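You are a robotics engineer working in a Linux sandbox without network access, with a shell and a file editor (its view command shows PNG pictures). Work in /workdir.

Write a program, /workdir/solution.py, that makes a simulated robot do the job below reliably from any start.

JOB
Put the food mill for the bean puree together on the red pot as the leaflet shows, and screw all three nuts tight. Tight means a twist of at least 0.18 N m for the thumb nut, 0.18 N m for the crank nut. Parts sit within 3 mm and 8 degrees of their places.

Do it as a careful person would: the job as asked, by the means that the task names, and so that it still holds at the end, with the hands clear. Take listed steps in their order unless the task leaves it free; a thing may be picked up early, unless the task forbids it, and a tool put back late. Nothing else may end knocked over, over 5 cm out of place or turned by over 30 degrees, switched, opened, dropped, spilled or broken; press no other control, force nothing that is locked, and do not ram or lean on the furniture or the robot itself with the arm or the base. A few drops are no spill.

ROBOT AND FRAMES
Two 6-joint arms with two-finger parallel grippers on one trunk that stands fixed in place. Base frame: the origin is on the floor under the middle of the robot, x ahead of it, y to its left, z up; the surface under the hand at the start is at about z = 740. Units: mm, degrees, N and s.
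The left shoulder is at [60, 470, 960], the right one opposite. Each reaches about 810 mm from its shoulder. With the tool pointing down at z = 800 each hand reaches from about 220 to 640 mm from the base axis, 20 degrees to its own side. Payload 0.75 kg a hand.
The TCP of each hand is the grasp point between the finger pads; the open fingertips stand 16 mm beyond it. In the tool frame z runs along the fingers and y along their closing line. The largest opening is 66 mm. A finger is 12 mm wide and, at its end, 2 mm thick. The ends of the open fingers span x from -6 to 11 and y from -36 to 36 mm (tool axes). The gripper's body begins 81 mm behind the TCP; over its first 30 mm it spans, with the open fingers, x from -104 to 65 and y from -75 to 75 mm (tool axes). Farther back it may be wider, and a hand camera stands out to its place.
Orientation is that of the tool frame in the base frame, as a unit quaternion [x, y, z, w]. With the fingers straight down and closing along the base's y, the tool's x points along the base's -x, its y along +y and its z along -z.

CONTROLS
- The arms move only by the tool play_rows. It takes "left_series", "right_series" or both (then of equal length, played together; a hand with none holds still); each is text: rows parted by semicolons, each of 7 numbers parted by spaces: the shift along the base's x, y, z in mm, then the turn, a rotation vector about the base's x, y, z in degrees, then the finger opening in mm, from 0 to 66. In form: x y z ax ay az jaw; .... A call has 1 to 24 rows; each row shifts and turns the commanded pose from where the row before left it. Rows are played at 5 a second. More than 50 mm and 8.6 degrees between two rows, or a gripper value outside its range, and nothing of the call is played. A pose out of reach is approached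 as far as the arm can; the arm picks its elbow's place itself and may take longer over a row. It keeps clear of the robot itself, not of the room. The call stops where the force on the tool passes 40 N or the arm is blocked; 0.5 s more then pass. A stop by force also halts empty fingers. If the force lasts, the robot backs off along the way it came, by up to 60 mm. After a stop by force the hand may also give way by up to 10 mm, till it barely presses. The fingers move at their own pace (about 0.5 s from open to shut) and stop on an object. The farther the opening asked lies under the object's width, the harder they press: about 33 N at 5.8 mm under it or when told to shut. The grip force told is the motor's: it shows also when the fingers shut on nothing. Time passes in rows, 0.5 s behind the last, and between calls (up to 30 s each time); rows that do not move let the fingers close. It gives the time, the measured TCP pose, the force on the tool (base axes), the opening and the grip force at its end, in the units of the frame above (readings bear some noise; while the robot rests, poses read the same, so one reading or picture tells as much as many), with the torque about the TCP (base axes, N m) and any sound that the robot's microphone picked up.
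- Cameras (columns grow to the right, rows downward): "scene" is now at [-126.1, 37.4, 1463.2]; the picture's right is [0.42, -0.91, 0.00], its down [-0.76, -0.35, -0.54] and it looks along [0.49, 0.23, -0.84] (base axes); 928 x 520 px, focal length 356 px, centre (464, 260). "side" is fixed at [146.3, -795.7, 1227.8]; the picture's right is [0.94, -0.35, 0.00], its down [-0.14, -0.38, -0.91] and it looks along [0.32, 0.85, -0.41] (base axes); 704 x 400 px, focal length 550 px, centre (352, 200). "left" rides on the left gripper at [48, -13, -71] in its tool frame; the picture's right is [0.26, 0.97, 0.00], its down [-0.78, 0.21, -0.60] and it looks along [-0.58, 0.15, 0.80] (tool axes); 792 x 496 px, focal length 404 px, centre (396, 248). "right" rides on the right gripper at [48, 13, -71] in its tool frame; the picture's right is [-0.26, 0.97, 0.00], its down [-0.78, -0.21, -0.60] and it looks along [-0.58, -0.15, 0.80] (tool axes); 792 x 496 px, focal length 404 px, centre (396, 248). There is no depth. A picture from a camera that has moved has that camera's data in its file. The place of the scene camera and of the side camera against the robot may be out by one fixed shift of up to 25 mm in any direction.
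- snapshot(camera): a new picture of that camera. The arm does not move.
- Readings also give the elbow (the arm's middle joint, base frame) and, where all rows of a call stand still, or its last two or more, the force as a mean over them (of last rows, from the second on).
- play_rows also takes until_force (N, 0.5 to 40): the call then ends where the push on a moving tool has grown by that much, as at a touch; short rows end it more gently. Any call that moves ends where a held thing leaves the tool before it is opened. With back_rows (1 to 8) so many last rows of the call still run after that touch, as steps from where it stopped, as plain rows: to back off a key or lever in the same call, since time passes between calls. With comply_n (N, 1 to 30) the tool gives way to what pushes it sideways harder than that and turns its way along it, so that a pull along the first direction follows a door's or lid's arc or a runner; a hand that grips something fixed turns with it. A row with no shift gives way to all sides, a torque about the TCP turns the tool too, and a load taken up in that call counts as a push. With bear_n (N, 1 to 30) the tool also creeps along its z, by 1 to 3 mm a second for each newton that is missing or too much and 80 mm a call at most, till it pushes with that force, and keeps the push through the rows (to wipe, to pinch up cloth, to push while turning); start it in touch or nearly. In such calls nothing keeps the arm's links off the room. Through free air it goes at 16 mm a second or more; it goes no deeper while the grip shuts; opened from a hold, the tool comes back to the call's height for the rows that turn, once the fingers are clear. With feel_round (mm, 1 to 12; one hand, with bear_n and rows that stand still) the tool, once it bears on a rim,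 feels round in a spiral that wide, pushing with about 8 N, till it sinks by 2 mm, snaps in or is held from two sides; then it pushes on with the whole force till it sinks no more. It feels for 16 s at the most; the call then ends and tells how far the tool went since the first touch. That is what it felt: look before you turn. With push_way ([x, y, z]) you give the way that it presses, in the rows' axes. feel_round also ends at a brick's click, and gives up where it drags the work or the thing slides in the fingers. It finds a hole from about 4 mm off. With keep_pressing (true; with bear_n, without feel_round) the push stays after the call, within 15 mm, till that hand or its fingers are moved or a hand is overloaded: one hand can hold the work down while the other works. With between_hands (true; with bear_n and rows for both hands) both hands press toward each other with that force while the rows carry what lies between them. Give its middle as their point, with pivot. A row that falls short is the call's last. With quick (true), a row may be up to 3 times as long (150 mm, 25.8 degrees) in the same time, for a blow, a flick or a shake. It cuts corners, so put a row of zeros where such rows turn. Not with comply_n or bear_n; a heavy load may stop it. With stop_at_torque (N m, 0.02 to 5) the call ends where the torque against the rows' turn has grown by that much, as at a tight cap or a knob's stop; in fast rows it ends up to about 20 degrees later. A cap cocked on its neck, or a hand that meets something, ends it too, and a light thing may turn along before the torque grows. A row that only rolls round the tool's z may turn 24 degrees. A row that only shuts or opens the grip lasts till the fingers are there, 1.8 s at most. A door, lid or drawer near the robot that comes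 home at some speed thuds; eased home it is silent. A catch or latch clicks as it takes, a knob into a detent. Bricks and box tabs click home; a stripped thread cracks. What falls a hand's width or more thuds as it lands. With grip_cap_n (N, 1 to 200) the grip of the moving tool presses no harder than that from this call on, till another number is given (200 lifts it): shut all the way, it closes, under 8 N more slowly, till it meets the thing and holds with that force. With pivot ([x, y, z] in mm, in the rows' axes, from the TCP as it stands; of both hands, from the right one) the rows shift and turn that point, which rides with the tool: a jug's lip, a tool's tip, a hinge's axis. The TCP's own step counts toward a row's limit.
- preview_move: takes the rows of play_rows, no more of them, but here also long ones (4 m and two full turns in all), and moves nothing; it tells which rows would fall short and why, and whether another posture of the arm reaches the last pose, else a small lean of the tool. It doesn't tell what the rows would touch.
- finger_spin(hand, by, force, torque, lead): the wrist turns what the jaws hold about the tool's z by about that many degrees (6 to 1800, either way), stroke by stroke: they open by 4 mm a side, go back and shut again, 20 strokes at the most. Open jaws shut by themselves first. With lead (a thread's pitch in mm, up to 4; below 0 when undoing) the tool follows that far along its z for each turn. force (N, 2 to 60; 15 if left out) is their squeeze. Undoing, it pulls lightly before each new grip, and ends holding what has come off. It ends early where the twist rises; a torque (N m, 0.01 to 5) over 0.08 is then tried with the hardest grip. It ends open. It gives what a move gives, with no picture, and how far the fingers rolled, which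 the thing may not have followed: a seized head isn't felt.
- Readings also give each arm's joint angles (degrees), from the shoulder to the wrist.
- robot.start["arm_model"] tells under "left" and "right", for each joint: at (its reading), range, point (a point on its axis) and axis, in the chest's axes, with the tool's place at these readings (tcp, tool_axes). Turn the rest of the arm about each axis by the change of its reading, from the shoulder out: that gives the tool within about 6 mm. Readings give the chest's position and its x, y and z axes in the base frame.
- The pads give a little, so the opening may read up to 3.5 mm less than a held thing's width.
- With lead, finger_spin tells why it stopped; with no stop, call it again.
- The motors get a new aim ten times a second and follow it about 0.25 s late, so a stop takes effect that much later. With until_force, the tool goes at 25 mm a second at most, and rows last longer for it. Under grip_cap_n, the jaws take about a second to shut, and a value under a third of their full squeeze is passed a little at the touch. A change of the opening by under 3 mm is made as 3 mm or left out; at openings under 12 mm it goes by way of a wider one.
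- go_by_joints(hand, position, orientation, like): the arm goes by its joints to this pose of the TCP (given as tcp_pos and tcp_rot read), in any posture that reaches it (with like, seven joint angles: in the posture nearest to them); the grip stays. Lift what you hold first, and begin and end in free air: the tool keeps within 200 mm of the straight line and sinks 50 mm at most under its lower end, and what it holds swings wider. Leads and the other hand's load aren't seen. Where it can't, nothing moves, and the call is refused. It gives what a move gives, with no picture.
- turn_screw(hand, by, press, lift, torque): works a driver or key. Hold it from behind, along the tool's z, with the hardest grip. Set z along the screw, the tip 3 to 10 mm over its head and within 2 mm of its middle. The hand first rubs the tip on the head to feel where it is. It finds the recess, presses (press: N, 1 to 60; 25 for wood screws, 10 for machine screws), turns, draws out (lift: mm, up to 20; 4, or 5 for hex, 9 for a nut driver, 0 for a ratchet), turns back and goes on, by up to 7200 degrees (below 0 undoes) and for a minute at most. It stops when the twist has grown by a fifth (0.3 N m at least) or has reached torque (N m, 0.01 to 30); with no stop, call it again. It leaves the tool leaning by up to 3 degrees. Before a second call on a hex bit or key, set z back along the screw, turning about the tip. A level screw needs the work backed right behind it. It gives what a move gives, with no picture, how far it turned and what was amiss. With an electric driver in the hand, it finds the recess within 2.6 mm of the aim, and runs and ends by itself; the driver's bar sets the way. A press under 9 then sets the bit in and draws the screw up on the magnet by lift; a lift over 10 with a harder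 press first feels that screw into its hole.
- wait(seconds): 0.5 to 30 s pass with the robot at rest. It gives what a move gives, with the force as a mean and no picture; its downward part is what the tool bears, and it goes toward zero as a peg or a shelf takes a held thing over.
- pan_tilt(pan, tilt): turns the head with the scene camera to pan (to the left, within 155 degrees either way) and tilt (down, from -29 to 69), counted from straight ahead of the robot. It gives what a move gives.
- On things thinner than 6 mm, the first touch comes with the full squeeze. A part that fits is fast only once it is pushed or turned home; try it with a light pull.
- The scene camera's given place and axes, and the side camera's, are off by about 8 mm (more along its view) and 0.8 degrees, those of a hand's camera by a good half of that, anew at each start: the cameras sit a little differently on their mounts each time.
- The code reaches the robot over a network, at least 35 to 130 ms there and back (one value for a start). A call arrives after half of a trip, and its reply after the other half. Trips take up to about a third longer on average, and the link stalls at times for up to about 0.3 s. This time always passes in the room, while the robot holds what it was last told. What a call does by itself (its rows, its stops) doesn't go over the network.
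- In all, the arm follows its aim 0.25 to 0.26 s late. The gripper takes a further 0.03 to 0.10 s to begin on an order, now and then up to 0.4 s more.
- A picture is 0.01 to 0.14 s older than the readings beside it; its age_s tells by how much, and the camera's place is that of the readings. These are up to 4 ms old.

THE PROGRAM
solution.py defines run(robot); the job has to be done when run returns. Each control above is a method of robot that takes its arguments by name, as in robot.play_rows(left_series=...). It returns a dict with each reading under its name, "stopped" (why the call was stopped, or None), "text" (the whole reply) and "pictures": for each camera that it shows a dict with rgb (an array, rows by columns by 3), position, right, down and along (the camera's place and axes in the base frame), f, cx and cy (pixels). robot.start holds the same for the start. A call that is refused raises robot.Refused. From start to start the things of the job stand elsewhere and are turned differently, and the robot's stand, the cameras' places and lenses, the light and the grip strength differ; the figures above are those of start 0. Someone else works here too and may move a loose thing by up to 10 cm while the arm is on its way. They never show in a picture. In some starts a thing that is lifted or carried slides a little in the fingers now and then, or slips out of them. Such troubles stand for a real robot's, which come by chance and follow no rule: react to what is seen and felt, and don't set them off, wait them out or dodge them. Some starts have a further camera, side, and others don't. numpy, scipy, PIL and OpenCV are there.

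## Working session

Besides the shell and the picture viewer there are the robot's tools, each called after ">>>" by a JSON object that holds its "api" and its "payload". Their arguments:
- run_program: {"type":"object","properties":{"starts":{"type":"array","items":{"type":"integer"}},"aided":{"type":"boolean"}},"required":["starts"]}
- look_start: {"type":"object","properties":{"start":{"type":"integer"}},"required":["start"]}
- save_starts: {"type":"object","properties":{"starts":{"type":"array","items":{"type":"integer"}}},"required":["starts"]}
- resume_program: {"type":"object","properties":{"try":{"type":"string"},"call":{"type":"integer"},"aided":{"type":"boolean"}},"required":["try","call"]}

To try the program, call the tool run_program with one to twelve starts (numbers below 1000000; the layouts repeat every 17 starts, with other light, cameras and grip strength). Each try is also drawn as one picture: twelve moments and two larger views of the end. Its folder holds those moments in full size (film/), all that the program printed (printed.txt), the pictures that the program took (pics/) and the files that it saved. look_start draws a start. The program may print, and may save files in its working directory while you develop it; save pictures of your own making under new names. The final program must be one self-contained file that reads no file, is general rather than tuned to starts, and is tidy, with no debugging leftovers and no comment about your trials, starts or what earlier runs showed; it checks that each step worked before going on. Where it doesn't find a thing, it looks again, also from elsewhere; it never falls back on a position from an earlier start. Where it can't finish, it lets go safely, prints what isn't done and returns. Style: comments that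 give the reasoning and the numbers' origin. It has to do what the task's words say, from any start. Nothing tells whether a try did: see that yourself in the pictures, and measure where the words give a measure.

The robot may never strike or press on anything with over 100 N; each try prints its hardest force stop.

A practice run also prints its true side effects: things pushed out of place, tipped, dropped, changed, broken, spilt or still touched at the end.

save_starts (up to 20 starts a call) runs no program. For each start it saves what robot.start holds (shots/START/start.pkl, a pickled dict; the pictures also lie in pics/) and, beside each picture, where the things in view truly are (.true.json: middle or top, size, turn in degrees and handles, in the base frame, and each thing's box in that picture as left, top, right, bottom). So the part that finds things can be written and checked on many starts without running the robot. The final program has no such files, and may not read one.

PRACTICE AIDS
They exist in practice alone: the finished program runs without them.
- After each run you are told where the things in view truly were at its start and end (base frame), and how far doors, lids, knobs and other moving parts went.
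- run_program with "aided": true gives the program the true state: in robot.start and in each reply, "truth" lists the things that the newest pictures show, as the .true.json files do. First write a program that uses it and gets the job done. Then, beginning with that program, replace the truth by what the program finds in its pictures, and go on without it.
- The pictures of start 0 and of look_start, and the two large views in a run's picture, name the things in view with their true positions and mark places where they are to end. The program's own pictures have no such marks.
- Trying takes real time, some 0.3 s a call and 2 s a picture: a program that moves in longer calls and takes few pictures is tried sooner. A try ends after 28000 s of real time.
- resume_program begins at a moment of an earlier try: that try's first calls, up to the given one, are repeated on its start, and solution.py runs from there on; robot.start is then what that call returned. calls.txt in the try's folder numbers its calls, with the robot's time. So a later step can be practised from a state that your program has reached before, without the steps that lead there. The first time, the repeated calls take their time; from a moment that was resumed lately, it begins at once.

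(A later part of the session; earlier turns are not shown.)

```bash
cd /workdir; cat src/j_mill.py src/k_nuts.py
```

```text
# ----------------------------------------------------------------------------------------
# Fetching the parts and laying them on their seats.
# ----------------------------------------------------------------------------------------

# For each part: what centres it, the height above its seat where it is clear of everything
# below, and the heights where it can catch on an edge. All follow from the parts' sizes.
FITS = {BOWL: (POT, 59, [12]), SIEVE: (BOWL, 98, [8]), PADDLE: (SIEVE, 95, [15.8]),
        BUSH: (PADDLE, 75, [61, 53]), BAR: (BOWL, 33, [22.7, 10.6]),
        THUMB_NUT: (BOWL, 23, [12.7]), CRANK: (PADDLE, 22.2, [15.5, 8.1]),
        CRANK_NUT: (PADDLE, 38, [13.6])}
ON_THREAD = {THUMB_NUT: 7., CRANK_NUT: 9.2}     # how high a nut rests before it is turned
COVERS = {PADDLE: SIEVE, BAR: BUSH}

TOUCHED = (1.2, 1.2, .3, .5, .5, 1.5)           # the parts have 1 to 3 mm of play
PUSHED = (3, 3, .3, .5, .5, 4)
JUST_FITTED = (1, 1, 1.5, 1.5, 1.5, 2)


class Assembly(Workbench):
    def in_mill(self, part):
        return [thing for thing in self.mill if thing.part is part]

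    def seats(self, part):
        """The poses that the part may take, in the frame of the part that centres it."""
        carrier = FITS[part][0]
        rise = UP * (SEAT[part] - SEAT.get(carrier, 0))
        if part is THUMB_NUT:
            studs = [pose(rise + (x, 0, 0)) for x in (STUD, -STUD)]
            taken = [inv(self.in_mill(BOWL)[0].T) @ nut.T for nut in self.in_mill(THUMB_NUT)]
            return [T for T in studs if all(T[0, 3] * nut[0, 3] < 0 for nut in taken)][0]
        if part is PADDLE:
            along = crank_side(self.world, self.in_mill(BOWL)[0].T)
            return upright(rise, along - yaw_of(self.in_mill(SIEVE)[0].T))
        return pose(rise)

    def on_carrier(self, part, seat):
        return self.in_mill(FITS[part][0])[0].T @ seat

    # --- fetching ---

    def spots(self, room, thing, arm):
        """Free places on the table that both this arm and the left one reach, each with a cost,
        best first. The left arm keeps off the strip that the right one needs for handing over."""
        places = grid(*WORK_AREA, 14.).reshape(-1, 3) + self.world.table * UP
        left, right, way = (np.hypot(*(places - point)[:, :2].T) for point in (
            self.left.chain.shoulder, self.right.chain.shoulder, thing.place))
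        rings, radius = room.rings, 60 if thing.part in (SIEVE, PADDLE) else 15
        gap = (np.hypot(places[:, :1] - rings[:, 0], places[:, 1:2] - rings[:, 1])
               - rings[:, 3]).min(1) - radius
        cost = np.maximum(50 - gap, 0) / 2 + np.maximum(left - 530, 0) / 8
        if arm is self.right:
            cost += np.maximum(right - 540, 0) / 12 + np.where(right > 730, np.inf, 0)
        else:
            cost += np.maximum(800 - right, 0) / 12 + np.maximum(280 - left, 0) / 4 + way / 80
        return [(cost[i], places[i]) for i in np.argsort(cost)
                if gap[i] > 10 and 200 < left[i] < 570 and cost[i] < np.inf
                and self.on_table([(*places[i, :2], 0, radius, 0)])]

    def plan_move(self, thing, room, room_then, seat=None):
        """The arm, the grasp and the new pose for putting the thing where, in `room_then`, the
        left hand can take it upright. None if there is no way."""
        def suits(there):
            return (self.on_table(bodies_at(thing.part, there))
                    and room_then.gap_round(thing.part, there) > 10
                    and fitting_grasp(room_then, thing.part, there, seat))

        for arm in (self.left, self.right):
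            carry = plan_carry(room, arm.hand, thing.part, thing.T,
                               self.spots(room_then, thing, arm), suits)
            if carry:
                return arm, *carry
        return None

    def plan(self, thing, *without):
        """The same for a part that is due: if it can go straight to its seat, the pose is None."""
        part, room = thing.part, self.room(thing, *without)
        seat = self.on_carrier(part, self.seats(part))
        grasp = fitting_grasp(room, part, thing.T, seat)
        return (self.left, grasp, None) if grasp else self.plan_move(thing, room, room, seat)

    def take(self, thing, planner):
        """Have a close look at the thing, then take it as the planner says, and put it down
        again if it says so."""
        plan = planner(thing)
        if plan is None:
            raise Trouble('no way is found to take up the %s' % thing.part.name)
        arm = plan[0]
        thing = self.inspect(arm, thing, thing.T @ plan[1].G)
        plan = thing and planner(thing)
        note('plan', thing and thing.part.name, plan and (plan[0].hand, plan[1].yaw, plan[1].tilt, plan[1].lean, plan[2] is not None and plan[2][:2, 3].round()))
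        if plan and plan[0] is arm and self.pick(arm, thing, plan[1]) and plan[2] is not None:
            self.set_down(arm, plan[2])

    def clear_away(self, thing, reserved):
        """Put the thing somewhere off the reserved rings."""
        note('blocker', thing.part.name)
        self.take(thing, lambda thing: self.plan_move(thing, self.room(thing),
                                                      self.room(thing, reserved=reserved)))

    def fetch(self, part):
        """Get the part into the left hand, upright."""
        for _ in range(8):
            self.require(part)
            things = sorted(self.loose(part), key=lambda t: norm(t.place - self.left.chain.shoulder))
            if self.plan(things[0]):
                self.take(things[0], self.plan)
            else:
                self.make_room(things[0])
            if self.held['left']:
                return
        raise Trouble('the %s could not be taken up' % part.name)

    def make_room(self, thing):
        """Move the one loose part that is in the way of taking or handing over the thing."""
        for other in self.standing:
            plan = (other is not thing and other in self.loose(other.part) and other.part.grips
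                    and self.plan(thing, other))
            if plan:
                places = [thing.place] + ([] if plan[2] is None else [plan[2][:3, 3]])
                return self.clear_away(other, [(x, y, 0, 110, 0) for x, y, _ in places])
        raise Trouble('no way is found to take up the %s' % thing.part.name)

    # --- fitting ---

    def measure_mill(self, view, sigma=None):
        """Tell which of the mill's Things the picture shows. After a touch, `sigma` says how far
        the pot and the bowl may have gone; the rest rides on the bowl."""
        seen, moved = [], np.eye(4)
        for i, former in enumerate(list(self.mill)):
            thing = former
            if sigma and i < 2:
                thing = self.stand(former.part, former.T, sigma, former.rise, former)
            elif sigma:
                thing = self.stand(former.part, moved @ former.T, TOUCHED, None, former)
            thing.covered = former.covered
            if not thing.covered and self.measure(view, thing, least_shown=0.12):
                seen.append(thing)
            if i == 1:
                moved = thing.T @ inv(former.T)
        note('seen', [thing.part.name for thing in seen])
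        return seen

    def goal(self, part, seat, height, aside=(0, 0, 0)):
        """The tool's pose that holds the part so high above its seat."""
        T = self.on_carrier(part, seat) @ pose(UP * height)
        return shifted(T, aside) @ inv(self.held['left'].T)

    def offset(self, part, seat):
        """Where the held part is in the frame of its seat."""
        return change_between(self.on_carrier(part, seat), self.left.tool @ self.held['left'].T)

    def approach(self, part, rolls):
        """Bring the held part to just above its close fit, and tell the seat."""
        arm, (_, clear, catches) = self.left, FITS[part]
        _, T = best_turn(self.room(), part, self.on_carrier(part, self.seats(part)),
                         self.held['left'].T, arm.width + 14, rolls)
        seat = inv(self.on_carrier(part, np.eye(4))) @ T
        # From a little behind, the camera sees past the held part to its seat.
        behind = self.goal(part, seat, 0)[:3, 0] * (12 + min(part.bodies[0, 3], 60))
        self.travel(arm, self.overhead(arm, self.goal(part, seat, clear + 20, behind)), speed=30.)
        view = self.look(arm)
        point = self.check_grip(arm, view).place
        self.measure_mill(view, PUSHED if part is BOWL else None)
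        arm.glide(self.within_reach(arm, self.goal(part, seat, clear + 12)), point, speed=12.)
        view = self.look(arm)
        self.check_grip(arm, view)
        self.measure_mill(view)
        arm.settle(self.within_reach(arm, self.goal(part, seat, clear + 12)), point, 1.5, 2)
        return seat

    def line_up(self, part, seat, sigma):
        arm, height = self.left, FITS[part][2][0] + 4.5
        arm.glide(self.goal(part, seat, height), self.held['left'].place, speed=8.)
        view = self.look(arm)
        self.check_grip(arm, view)
        self.measure_mill(view, sigma)
        arm.settle(self.goal(part, seat, height), self.held['left'].place, within=0.7, tries=3)
        note('lined up', self.offset(part, seat))

    def push(self, part, seat, height):
        """Aim the part at that height, and tell whether it gets within 3.5 mm of it. If it is
        caught, rub it round in widening circles; the arm then presses with about 2 N a mm."""
        arm, T = self.left, self.goal(part, seat, height)
        arm.glide(T, self.held['left'].place, speed=2.5, touching=True)
        for radius in (2., 3.5, None):
            note('pushed to', height, self.offset(part, seat))
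            if self.offset(part, seat)[2] < max(height, 0) + 3.5:
                return True
            if radius:
                path = [radius * min(1, (i + 1) / 4) * heading(60 * i) for i in range(12)]
                arm.follow([self.world.joints_for('left', shifted(T, aside))
                            for aside in path + [np.zeros(3)]], 2, touching=True)
        return False

    def insert(self, part, rolls=(-180, 180)):
        """Lower the held part on to its seat, or a nut on to its thread. Tells the seat."""
        arm, seat, rest = self.left, self.approach(part, rolls), ON_THREAD.get(part, 0.)
        heights = [catch - 7 for catch in FITS[part][2] if catch - 7 > rest + 3] + [rest - 3]
        for attempt in range(4):
            self.line_up(part, seat, TOUCHED if attempt else None)
            if all(self.push(part, seat, height) for height in heights):
                # The hand may have come down while the part slid up in the fingers.
                self.check_grip(arm, self.look(arm))
                offset = self.offset(part, seat)
                note('inserted', offset)
                if offset[2] < rest + 3.2 and norm(offset[3:5]) < 3.5:
                    return seat
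        raise Trouble('the %s does not go on to its seat' % part.name)

    def view_mill(self, sigma):
        """Measure the mill from above, with the fingers open and empty."""
        arm = self.left
        middle = self.mill[0].place + UP * SEAT[self.mill[-1].part]
        self.travel(arm, self.viewpoint(arm, level(arm.tool), middle, 260))
        return self.measure_mill(self.look(arm), sigma)

    def put_on(self, part):
        self.fetch(part)
        seat = self.insert(part)
        thing = self.let_go(self.left, JUST_FITTED, None)
        for below in self.in_mill(COVERS.get(part)):
            below.covered = True
        self.mill.append(thing)
        self.view_mill(TOUCHED)
        note('placed', part.name, change_between(self.on_carrier(part, seat), self.mill[-1].T))


# ----------------------------------------------------------------------------------------
# Screwing the nuts on.
# ----------------------------------------------------------------------------------------

STROKE = (-166., 166.)          # the wrist rolls 175 degrees either way
LET_GO = 50.                    # an opening that clears the nut, and the knob beside it
# The job asks for 0.18 N m. Readings scatter by 0.04, so the aim lies that far above it twice.
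TIGHT, TIGHT_ENOUGH = 0.28, 0.22


class Screwing(Assembly):
    def regrip(self, nut, roll, seat_height):
        """Open, roll back, set the wrist's axis on the nut and shut. Tells the nut's new Thing.
        The nut is gripped at one height all along, so that the fingers never touch the bar."""
        arm = self.left
        arm.grip(LET_GO)
        arm.roll(roll)
        self.drags.append(abs(arm.twist))
        nut = self.stand(nut.part, nut.T, (4, 4, 1.5, .3, .3, 1), None, nut)
        if not self.measure(self.look(arm), nut, least_shown=0.1):
            raise Trouble('the %s is not seen on its thread' % nut.part.name)
        tip, T = np.array([.8, 0, FINGERTIP]), level(arm.tool)
        T = shifted(T, np.r_[nut.place[:2], seat_height + 6.5] - carried(T, tip))
        for _ in range(2):
            error = arm.error(T, tip)
            if norm(error[:2]) > 1.6 or abs(error[2]) > 2.5:
                arm.glide(T, tip, rest=1)
        arm.grip(0)
        note('regrip: nut up', nut.place[2] - seat_height, nut.place[:2], 'err', arm.error(T, tip)[:5], 'w', arm.width, 'drag', self.drags[-1])
        if not nut.part.grips[0].agrees(arm.width):
            raise Trouble('the %s is not between the fingers' % nut.part.name)
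        return nut

    def tighten(self):
        """Turn on in steps of 3 degrees, each of which adds about 0.06 N m once the nut bears.
        Tells whether it got tight. Weak fingers may slip a little short of the aim."""
        arm, twists, drag = self.left, [0.], float(np.median(self.drags))
        for _ in range(16):
            arm.roll(arm.rolled + 3.5)
            twists.append(arm.twist - drag)
            if np.mean(twists[-2:]) > TIGHT:
                break
        note('tighten', drag, np.array(twists))
        return np.mean(twists[-2:]) > TIGHT or np.mean(twists[-5:]) > TIGHT_ENOUGH

    def screw(self, nut, seat, rolls):
        """Run the nut down stroke by stroke till the twist rises, then tighten it."""
        arm, height = self.left, self.on_carrier(nut.part, seat)[2, 3]
        self.drags, turned = [], 0.
        while turned < 360 * (ON_THREAD[nut.part] + 4):        # the pitch is about 1 mm
            start = arm.rolled
            stopped = start < rolls[1] - 15 and arm.roll(rolls[1], 11., stop_at_torque=0.11)['stopped']
            turned += max(arm.rolled - start, 90)
            note('stroke', turned / 360, arm.twist, stopped and stopped[20:70])
            if stopped:
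                # Fingers along the bar can't push the nut aside with its own twist.
                nut = self.regrip(nut, np.clip(arm.rolled - 40, rolls[0], rolls[1] - 60), height)
                if self.tighten():
                    arm.grip(LET_GO)
                    return nut
            nut = self.regrip(nut, rolls[0], height)
        raise Trouble('the %s does not get tight' % nut.part.name)

    def set_nut(self, part, rolls):
        """Put a nut on its thread. The fingers stay shut on it."""
        self.fetch(part)
        seat = self.insert(part, (rolls[0], rolls[1] - 40))
        nut = self.stand(part, self.left.tool @ self.held['left'].T, JUST_FITTED, None)
        self.held['left'] = None
        self.mill.append(nut)
        return nut, seat

    def leave_nut(self):
        self.rise(self.left)
        self.left.jaw = self.left.OPEN
        self.view_mill(PUSHED)

    def screw_thumb_nut(self):
        self.screw(*self.set_nut(THUMB_NUT, STROKE), STROKE)
        self.leave_nut()

    def hold_crank(self, T):
        """Slide the right hand's fingers round the knob, so that the crank can't turn along."""
        arm, crank = self.right, self.in_mill(CRANK)[0]
        G = inv(crank.T) @ T
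        arm.jaw = LET_GO
        self.travel(arm, crank.T @ G @ pose((0, 0, -110)), speed=30.)
        for distance in (45, 0):
            # This posture is new to the arm's model, so the knob is measured from here.
            view = self.look(arm)
            fresh = self.world.add(Thing(CRANK, crank.T, (5, 5, 5, .5, .5, 2)))
            if not self.measure(view, fresh, least_shown=0.1):
                raise Trouble('the crank is not seen by the right hand')
            note('knob', change_between(crank.T, fresh.T))
            crank = fresh
            arm.glide(crank.T @ G @ pose((0, 0, -distance)), FORK)
            arm.settle(crank.T @ G @ pose((0, 0, -distance)), FORK, within=1.5, tries=2)
        arm.grip(30)

    def release_crank(self):
        arm = self.right
        arm.grip(LET_GO)
        arm.glide(arm.tool @ pose((0, 0, -90)), speed=10.)
        self.park(arm)
        arm.jaw = arm.OPEN

    def screw_crank_nut(self):
        crank = self.in_mill(CRANK)[0]
        cost, fork = fork_round_knob(self.room(crank), crank.T)
        note('fork', cost, fork[:3, 3], fork[:3, 2])
        # The long side of the left gripper's body has to keep 72 degrees off the right hand.
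        away = wrap(bearing(crank.place - self.left.chain.shoulder) - bearing(-fork[:3, 2]))
        rolls = max((STROKE[0], away - 72), (away + 72, STROKE[1]), key=np.diff)
        note('rolls', away, rolls)
        nut, seat = self.set_nut(CRANK_NUT, rolls)
        self.hold_crank(fork)
        self.screw(nut, seat, rolls)
        self.release_crank()
        self.leave_nut()
```

```bash
cd /workdir; cat src/l_pot.py dev/t2.py dev/hooks.py dev/mock.py build.py
```

```text
# ----------------------------------------------------------------------------------------
# Drawing the pot to where the hands can work on it. It is too heavy to lift, so it slides.
# ----------------------------------------------------------------------------------------

def work_cost(world, T, spare):
    """How awkward a mill at T is to work on. The left hand must stand upright over both studs,
    and the right one must reach the knob from the crank's side. `spare` mm are left in hand."""
    left, right = (world.chains[hand].shoulder for hand in ('left', 'right'))
    along = crank_side(world, T)
    stud = max(norm((T[:3, 3] + side * STUD * heading(along) - left)[:2]) for side in (1, -1))
    to_right = right - T[:3, 3] - KNOB * heading(along)
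    knob, aside = norm(to_right[:2]), abs(wrap(bearing(to_right) - along))
    if stud > 562 - spare or knob > 748 - spare or aside > 55 - spare / 2:
        return np.inf
    return max(stud - 530, 0) / 6 + max(knob - 710, 0) / 8


def slide(A, B, count):
    """Poses on the way from A to B: the middle goes straight while the yaw turns evenly."""
    return [upright(A[:3, 3] + share * (B - A)[:3, 3],
                    yaw_of(A) + share * wrap(yaw_of(B) - yaw_of(A)))
            for share in np.linspace(0, 1, count + 1)[1:]]


class PotMoving(Screwing):
    def in_the_way(self, pot, site):
        """The rings that the pot sweeps on its way to the site and that the mill takes there,
        and each other thing's distance from them. Parts need room for the fingers, too."""
        swept = np.vstack([bodies_at(POT, T) for T in slide(pot.T, site, 4)])
        mill = bodies_at(BOWL, site) + (0, 0, 0, 8, BOWL_SEAT)
        gaps = {}
        for thing in self.standing:
            if thing is not pot:
                rings = bodies_at(thing.part, thing.T)
                gaps[thing] = gap_between(rings, swept if thing.part is BOWL else np.r_[swept, mill])
        return np.r_[swept, mill], gaps

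    def best_site(self, pot):
        """Where the pot had best stand: near, little turned, and with little to clear away."""
        sites = []
        for place in grid((280, 0), (620, 400), 12.).reshape(-1, 3) + self.world.table * UP:
            for turn in range(-75, 76, 15):
                T = upright(place, yaw_of(pot.T) + turn)
                cost = work_cost(self.world, T, 12) + norm(place - pot.place) / 30 + abs(turn) / 5
                if cost < np.inf and self.on_table([(*place[:2], 0, 84, 0)]):
                    sites.append((cost, T))
        best, least = None, np.inf
        for cost, T in sorted(sites, key=lambda site: site[0]):
            if cost < least:
                cost += sum((np.inf if thing.part is LEAFLET else 7) if gap < 14 else
                            max(40 - gap, 0) / 13 for thing, gap in self.in_the_way(pot, T)[1].items())
            if cost < least and self.rim_grasp(pot, T, Room(self.world, [])):
                best, least = T, cost
        if best is None:
            raise Trouble('no place is found where both hands reach the pot')
        return best

    def rim_grasp(self, pot, site, room):
        """The pot trails the fingers, so they take the rim on the side that leads. The handles
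        are at 0 and 180 degrees."""
        best, least = None, np.inf
        for around in (*range(30, 151, 15), *range(210, 331, 15)):
            for yaw in (0, 180):
                grasp = Grasp(POT_RIM, yaw)
                grasp.G = upright((0, 0, 0), around) @ grasp.G
                astray = wrap(bearing((site - pot.T)[:3, 3]) - yaw_of(pot.T) - around - 90)
                cost = abs(astray) / 3 + sum(room.cost('left', T @ grasp.G, POT_RIM.opening)
                                             for T in (pot.T, *slide(pot.T, site, 2)))
                rolls = [self.left.chain.joints(T @ grasp.G)[5] for T in (pot.T, site)]
                if cost < least and abs(rolls[1] - rolls[0]) < 150:
                    best, least = grasp, cost
        return best

    def drag(self, pot, site):
        arm, grasp = self.left, self.rim_grasp(pot, site, self.room(pot))
        if grasp is None:
            raise Trouble('no way is found to take hold of the pot')
        if self.close_in(arm, pot, grasp) is not None:
            G = inv(pot.T) @ arm.tool
            count = int(max(norm((site - pot.T)[:3, 3]) / 5, abs(yaw_of(inv(pot.T) @ site)))) + 1
            arm.follow([self.world.joints_for('left', T @ G) for T in slide(pot.T, site, count)],
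                       2, touching=True)
            note('dragged', arm.error(site @ G))
            arm.glide(site @ G, touching=True)  # the soft arm trails by about 10 mm
            note('dragged', arm.error(site @ G))
            arm.aim = arm.aim
            self.stand(POT, arm.tool @ inv(G), (8, 8, .2, .1, .1, 8), instead_of=pot)
            arm.follow([arm.q], 1)              # let the pull go before the fingers do
            arm.grip(POT_RIM.opening + 6)
        self.rise(arm)
        arm.jaw = arm.OPEN

    def place_pot(self):
        """Have the pot stand where the mill can be built on it."""
        arm = self.left
        for _ in range(12):
            self.require(POT)
            pot = self.loose(POT)[0]
            facing = upright((0, 0, 0), bearing(pot.place - arm.chain.shoulder)) @ DOWN
            pot = self.inspect(arm, pot, facing)
            if pot is None:
                continue
            note('site', 'pot at', pot.place[:2], yaw_of(pot.T))
            site = pot.T if work_cost(self.world, pot.T, 0) < np.inf else self.best_site(pot)
            reserved, gaps = self.in_the_way(pot, site)
            nearest = min(gaps, key=gaps.get)
            note('site', site[:2, 3], yaw_of(site), nearest.part.name, gaps[nearest])
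            if site is pot.T:
                self.mill = [pot]
                return
            if gaps[nearest] < 14:
                self.clear_away(nearest, reserved + (0, 0, 0, 15, 0))
            else:
                self.drag(pot, site)
        raise Trouble('the pot could not be brought within reach')

def main(robot):
    job=PotMoving(robot)
    job.survey()
    note('missing',[p.name for p in job.missing()])
    pot=job.loose(POT)[0]; free=norm(pot.place[:2]-(457,260))<35
    if free: job.mill=[job.inspect(job.left,pot,upright((0,0,0),bearing(pot.place-job.left.chain.shoulder))@DOWN)]
    else: job.place_pot()
    checkpoint(job,'pot')
    for part in (BOWL,SIEVE,PADDLE,BUSH,BAR):
        job.put_on(part); checkpoint(job,part.name.split()[-1])
    job.screw_thumb_nut(); checkpoint(job,'t1')
    job.screw_thumb_nut(); checkpoint(job,'t2')
    job.put_on(CRANK); checkpoint(job,'crank')
    if not free: return job.screw_crank_nut()
    nut,seat=job.set_nut(CRANK_NUT,STROKE); checkpoint(job,'cnut',(nut,seat))
    job.drags=[]; h=job.on_carrier(CRANK_NUT,seat)[2,3]
    for i in range(4):
        job.left.roll(90,11,stop_at_torque=.11); note('stroke',job.left.twist); nut=job.regrip(nut,0,h)


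# ======================= development hooks =======================
import pickle, os, time, sys
np.set_printoptions(suppress=True, linewidth=220, precision=2)
NAMES={'enamel pot':POT,'mill bowl':BOWL,'sieve disc':SIEVE,'mill paddle':PADDLE,'spacer bush':BUSH,'bridge bar':BAR,'crank':CRANK,'thumb nut':THUMB_NUT,'crank nut':CRANK_NUT}
DEV={'calls':0,'t':0,'truth':{},'n':0,'last':None}
class Proxy:
    def __init__(self,robot): self._r=robot; self.start=robot.start; self.Refused=robot.Refused
    def __getattr__(self,name):
        f=getattr(self._r,name)
        def call(**k):
            o=f(**k); DEV['calls']+=1; DEV['t']=o.get('t',DEV['t'])
            if 'left_tcp_pos' in o: DEV['last']=o
            if o.get('sound'): note('SOUND',o['sound'])
            if o.get('stopped') and 'torque' not in o['stopped']: note('STOPPED',o['stopped'])
            if o.get('truth'):
                DEV['truth']=o['truth']
                with open('truth.txt','a') as g:
                    for t in truths():
                        if t['name'] in NAMES: print(DEV['calls'],t['name'],t['centre'],'yaw',t['yaw'],'tilt',t['tilt'],t['foot_top_z'],file=g)
            return o
        return call
def note(*a):
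    with open('notes.txt','a') as f: print('[%d %.0fs]'%(DEV['calls'],DEV['t']),*[np.round(x,2) if isinstance(x,(float,np.floating)) else x for x in a],file=f)
def truths():
    t=DEV['truth']; return t['things'] if isinstance(t,dict) else t
TRACE={'view':None,'items':[]}
def flush_trace():
    v=TRACE['view']
    if v is not None and TRACE['items']:
        im=cv2.resize(TRACE['rgb'][...,::-1],None,fx=2,fy=2,interpolation=cv2.INTER_CUBIC)
        for k,(name,pix,good,sup,shown) in enumerate(TRACE['items']):
            for p in pix: cv2.circle(im,tuple(np.rint(((p+.5)*2-.5)*16).astype(int)),16,(0,255,0) if good else (255,0,255),-1,cv2.LINE_AA,4)
            cv2.putText(im,'%s %.2f %.2f'%(name,sup,shown),(8,28+26*k),0,.8,(0,200,0) if good else (255,0,255),2)
        cv2.imwrite('fit_%04d.jpg'%TRACE['call'],im,[cv2.IMWRITE_JPEG_QUALITY,70])
    TRACE['items']=[]
def trace(bench,view,thing,fit,good):
    if view is not TRACE['view']: flush_trace(); TRACE.update(view=view,rgb=view.rgb,call=DEV['calls'])
    T0=bench.world.seen_from(view,thing)
    o=Outline(view,thing.part.shape,fit.T,bench.covering(view,thing))
    TRACE['items'].append((thing.part.name+('*' if thing.hand else ''),o.pixels,good,fit.support,fit.shown))
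    with open('fits.txt','a') as f: print(DEV['calls'],view.camera,thing.part.name,'held' if thing.hand else '','OK' if good else '--','sup %.2f shown %.2f'%(fit.support,fit.shown),change_between(T0,fit.T),file=f)
def _named():
    out={k:v for k,v in globals().items() if isinstance(v,Part) or (isinstance(v,type) and v.__module__==Part.__module__)}
    for k,v in list(out.items()):
        if isinstance(v,Part):
            for i,g in enumerate(v.grips): out['%s.%d'%(k,i)]=g
    return out
def checkpoint(job,label,extra=None):
    flush_trace()
    ids={id(v):k for k,v in _named().items()}; ids[id(job.robot)]='robot'
    class P(pickle.Pickler):
        def persistent_id(s,o): return ids.get(id(o))
    with open('ck_%s.pkl'%label,'wb') as f: P(f).dump((job,DEV['calls'],extra))
    note('=== checkpoint',label,'call',DEV['calls'],'cpu %.0f'%time.process_time())
def restore(robot,path):
    names=_named(); names['robot']=robot
    class U(pickle.Unpickler):
        def persistent_load(s,k): return names[k]
    job,DEV['calls'],extra=U(open(path,'rb')).load()
    return job,extra
_run=globals().get('run')
def run(robot):
    robot=Proxy(robot)
    try: (globals().get('main') or _run)(robot)
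    finally: flush_trace(); note('end cpu %.0f'%time.process_time())
"""Kinematic dry run: python dev/mock.py LAYOUT[:seed] ... ; fake fits, real planning."""
exec(open('/workdir/dev/sim.py').read())
for _f in sorted(glob.glob('/workdir/src/z_*.py')): exec(compile(open(_f).read(),_f,'exec'))
import time,traceback
VERB=os.environ.get('V')
def note(*a):
    if VERB or a[0] in('plan','site','fork','TROUBLE','blocker'): LOG.append(' '.join(str(np.round(x,1) if isinstance(x,(float,np.floating,np.ndarray)) else x) for x in a))
def trace(*a): pass
def checkpoint(*a): pass
Arm.SAG=Arm.SAG*0; Arm.BAND=Arm.BAND*0; Arm.BAND_PER_LOAD=Arm.BAND_PER_LOAD*0
RealFinder=Finder; real_slopes=View.find_slopes
def quat(T):
    r=rotvec(T[:3,:3])*RAD; a=norm(r); return list(np.r_[r/max(a,1e-9)*np.sin(a/2),np.cos(a/2)])
def segdist(a,b,c,d):
    t=np.linspace(0,1,12)[:,None]; P=a+t*(b-a); Q=c+t*(d-c); return np.linalg.norm(P[:,None]-Q,axis=2).min()
class Mock:
    class Refused(Exception): pass
    def __init__(s,n,seed=None):
        s.start=pickle.load(open('/workdir/shots/%d/start.pkl'%n,'rb')); View.find_slopes=real_slopes
        s.w=World(s.start); s.hull=RealFinder(s.w,View('scene',s.start['pictures']['scene'])).table_top()
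        f=glob.glob('/workdir/runs/018_start%d/survey.pkl'%n)
        if f:
            p=dict(pickle.load(open(f[0],'rb'))[1][0][1]); p['rgb']=cv2.imdecode(p['rgb'],1); s.hull=RealFinder(s.w,View('scene',p)).table_top()
        View.find_slopes=lambda v:None
        s.parts=[[p,T] for p,T in layout_things(n)]
        L=leaflet(n); pot=[T for p,T in s.parts if p is POT][0]
        s.parts.append([LEAFLET,upright((*L['centre'][:2],740),L['yaw']) if L['centre'][0]<1500 else upright((pot[0,3]+300,pot[1,3],740),-90)])
        s.rng=np.random.default_rng(seed)
        if seed is not None: s.shuffle()
        s.first=[(p,T.copy()) for p,T in s.parts]
        s.T={h:from_quaternion(s.start[h+'_tcp_pos'],s.start[h+'_tcp_rot']) for h in('left','right')}
        s.C=dict(s.T); s.width={'left':66.,'right':66.}; s.held={'left':None,'right':None}; s.calls=s.rows=s.pics=0; s.warned={}; s.turn={}; s.twist=0
    def shuffle(s):
        for e in s.parts:
            if e[0] is LEAFLET: continue
            for _ in range(200):
                big=e[0] in(POT,BOWL)
                T=upright(e[1][:3,3]+np.r_[s.rng.uniform(-1,1,2)*(35 if big else 80),0],yaw_of(e[1])+s.rng.uniform(-1,1)*(20 if big or e[0] is BAR else 180))
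                room=Room(s.w,[Thing(p,t,[1]*6) for p,t in s.parts if t is not e[1]])
                B=bodies_at(e[0],T)
                if room.gap_round(e[0],T)>22 and all(cv2.pointPolygonTest(s.hull,tuple(b[:2]),True)>min(b[3],60) for b in B) and min(norm((T[:3,3]-c.shoulder)[:2]) for c in s.w.chains.values())<680: e[1]=T; break
    def warn(s,key,text,val):
        if key not in s.warned: s.warned[key]=[val,len(LOG),text]; LOG.append('')
        w=s.warned[key]
        if val<=w[0]: w[0]=val; LOG[w[1]]='   !! %s %.1f (call %d)'%(text,val,s.calls)
    def reply(s,stopped=None):
        s.calls+=1; o={'stopped':stopped,'t':0,'pictures':{}}
        for h,T in s.T.items(): o.update({h+'_tcp_pos':list(T[:3,3]),h+'_tcp_rot':quat(T),h+'_gripper_width':s.width[h],h+'_ft_torque':list(-T[:3,2]*s.twist),h+'_wrist_force':[0,0,0]})
        return o
    def check(s,h):
        T=s.T[h]; held=s.held[h]; c=s.w.chains[h]; q=c.joints(T)
        if c.stretch(T)>598: s.warn((h,'reach',s.pics),h+' stretch',-c.stretch(T))
        if np.any(q<c.limits[:,0]+2) or np.any(q>c.limits[:,1]-2): s.warn((h,'lim',s.pics),h+' limit %s'%q.round(),0)
        for e in s.parts:
            if held and e is held[0] or norm((e[1]-T)[:2,3])>420: continue
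            R=Room(s.w,[Thing(e[0],e[1],[1]*6)]); R.rings=R.rings[2:]
            near=norm((e[1]-T)[:2,3])<(130 if e[0] in(BOWL,POT) else 75 if e[0] is CRANK else 14)
            g=R.gaps(T,s.width[h])[:-1]
            if len(g) and g.min()<(-1 if near else 3): s.warn((h,e[0].name,s.pics),'%s hand near %s'%(h,e[0].name),g.min())
            if held and held[0][0] is not POT and norm((held[0][1]-s.pot()[1])[:2,3])>5 and not(held[0][0] is THUMB_NUT and 105<norm((held[0][1]-s.pot()[1])[:2,3])<121) or held and held[0][0] is POT:
                B=bodies_at(*held[0]); rr=R.rings[R.rings[:,4]>held[0][1][2,3]-3]
                if len(rr):
                    d=(np.hypot(B[:,:1]-rr[:,0],B[:,1:2]-rr[:,1])-B[:,3:4]-rr[:,3]).min()
                    if d<3: s.warn((h,'load',e[0].name,s.pics),'%s load near %s'%(held[0][0].name,e[0].name),d)
        g=Room(s.w,[]).gaps(T,s.width[h]).min()
        if g<4: s.warn((h,'stand',s.pics),h+' hand near stand',g)
        o='left' if h=='right' else 'right'
        if norm((s.T[o]-T)[:3,3])<330:
            d=np.linalg.norm(carried(T,hand_points(round(s.width[h])))[:,None]-carried(s.T[o],hand_points(round(s.width[o]))),axis=2).min()
            if d<14: s.warn(('hands',),'hands close',d)
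    def floor(s,e):
        d=norm((e[1]-s.pot()[1])[:2,3])
        if e[0] is POT or abs(d-STUD*(e[0] is THUMB_NUT))>8: return 740.
        return 740+SEAT[e[0]]+max(ON_THREAD.get(e[0],0)*(1-s.turn.get(id(e),0)/2160),0)
    def pot(s): return [e for e in s.parts if e[0] is POT][0]
    def play_rows(s,left_series=None,right_series=None,**opt):
        h='left' if left_series else 'right'; rows=[[float(x) for x in r.split()] for r in (left_series or right_series).split(';')]
        assert len(rows)<=24
        for r in rows:
            r=np.array(r); T=s.C[h]; roll=norm(np.cross(r[3:6],T[:3,2]))<.5 and norm(r[:3])<.1; s.rows+=1
            assert norm(r[:3])<=50 and norm(r[3:6])<=(24 if roll else 8.6) and 0<=r[6]<=66,r
            N=pose(turn=r[3:6])@T; N[:3,3]=T[:3,3]+r[:3]; s.C[h]=N; held=s.held[h]
            if held: N=shifted(N,UP*max(s.floor(held[0])-(N@held[1])[2,3],0))
            s.T[h]=N
            if held and r[6]>s.width[h]+1:
                e=held[0]
                e[1]=upright((*e[1][:2,3],s.floor(e)),yaw_of(e[1])); s.held[h]=held=None
            if not held:
                s.width[h]=r[6]
                if r[6]==0:
                    tip=carried(N,PAD); best=[]
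                    for e in s.parts:
                        p=carried(inv(e[1]),tip)
                        if e[0] is POT: best.append((abs(norm(p[:2])-92)+abs(p[2]-68)/3,e,6))
                        if e[0] is BAR: best.append((abs(p[1])+max(abs(p[0])-100,0)+abs(p[2]-8),e,26))
                        best+=[(norm(p-g.place-7*UP),e,g.width) for g in e[0].grips]
                    d,e,w=min(best,key=lambda b:b[0])
                    if d<12: s.held[h]=held=(e,inv(N)@e[1]); s.width[h]=w-1
            s.twist=.07 if roll and norm(r[3:6])>.1 else 0
            if held:
                e=held[0]; e[1]=N@held[1]
                if roll and e[0] in ON_THREAD:
                    s.turn[id(e)]=s.turn.get(id(e),0)+r[3:6]@T[:3,2]; s.twist+=max(s.turn[id(e)]-2160,0)*.02
                    if s.twist>.07+opt.get('stop_at_torque',9): s.C[h]=N; return s.reply('x'*20+'the torque grew')
            if norm(r[:6])>0: s.check(h)
        return s.reply()
    def preview_move(s,**k): return s.reply()
    def pan_tilt(s,pan,tilt): return s.reply()
    def snapshot(s,camera):
        o=s.reply(); s.pics+=1; p=dict(s.start['pictures'][camera])
        E=s.T[camera]@s.w.mounts[camera] if camera!='scene' else pose((-126,22,1463))@upright((0,0,0),14)@pose(turn=(0,52,0))@np.array([[0,0,1,0],[-1,0,0,0],[0,-1,0,0],[0,0,0,1.]])
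        p.update(position=E[:3,3],right=E[:3,0],down=E[:3,1],along=E[:3,2]); o['pictures'][camera]=p; return o
class Fit:
    def __init__(s,view,shape,guess,cov,others=()):
        s.camera,s.joints,s.given=view.camera,view.joints,view.given; s.T,s.support,s.shown=guess,0.,0.
        c=[]
        for p,T in M.parts:
            if p.shape is shape:
                T=inv(view.given)@T; off=yaw_of(inv(guess)@T); T=T@upright((0,0,0),wrap(off,p.period or 1e-3)-off); d=change_between(guess,T)
                c.append((d@np.linalg.solve(cov+np.eye(6)*.5,d),T))
        if not c: return
        d,T=min(c,key=lambda e:e[0]); o=Outline(view,shape,T if d<40 else guess,others); s.shown=len(o)/max(o.possible,1)
        if d>40 or len(o)<12: return
        s.T,s.support=T,.7; s.root=np.linalg.cholesky(min(1,40/len(o))/.36*.7*o.gain.T@o.gain+1e-7*np.eye(6)).T; s.wish=np.zeros(6)
class Finder:
    def __init__(s,world,view): s.view=view; s.known=[]
    def table_top(s): return M.hull
    def explain(s,part,T): s.known.append((part,T))
    def search(s,part,area,allowed=None):
        return [(.5,T.copy()) for p,T in M.parts if p is part and T[2,3]<745 and np.all(T[:2,3]>area[0]) and np.all(T[:2,3]<area[1]) and not any(q is p and norm((U-T)[:3,3])<15 for q,U in s.known) and len(Outline(s.view,p.shape,inv(s.view.given)@T))>12]
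if os.environ.get('T'): exec(open(os.environ['T']).read())
for a in sys.argv[1:]:
    n,*seed=map(int,a.split(':')); LOG=[]; M=Mock(n,*seed); t0=time.process_time()
    try: (globals().get('main') or run)(M)
    except Exception: LOG.append(traceback.format_exc(limit=-3))
    print('=== %s calls %d rows %d pics %d cpu %.0f'%(a,M.calls,M.rows,M.pics,time.process_time()-t0)); print('\n'.join(l for l in LOG if os.environ.get('Q') is None or not l.startswith('plan')),flush=True)
    im=plot(n,[e for e in M.first if e[0] is not LEAFLET],[e for e in M.parts if e[0] is not LEAFLET]); cv2.polylines(im,[np.array([px(p[0]) for p in M.hull])],True,(0,100,200),1); cv2.imwrite('/tmp/mock_%s.png'%a.replace(':','_'),im)
import sys,glob
# build.py [extra files...]: concatenates src/ (and development extras) into solution.py
files=sorted(glob.glob('/workdir/src/[0a-z]_*.py'))+sys.argv[1:]
open('/workdir/solution.py','w').write(''.join(open(f).read() for f in files))
compile(open('/workdir/solution.py').read(),'solution.py','exec')
```

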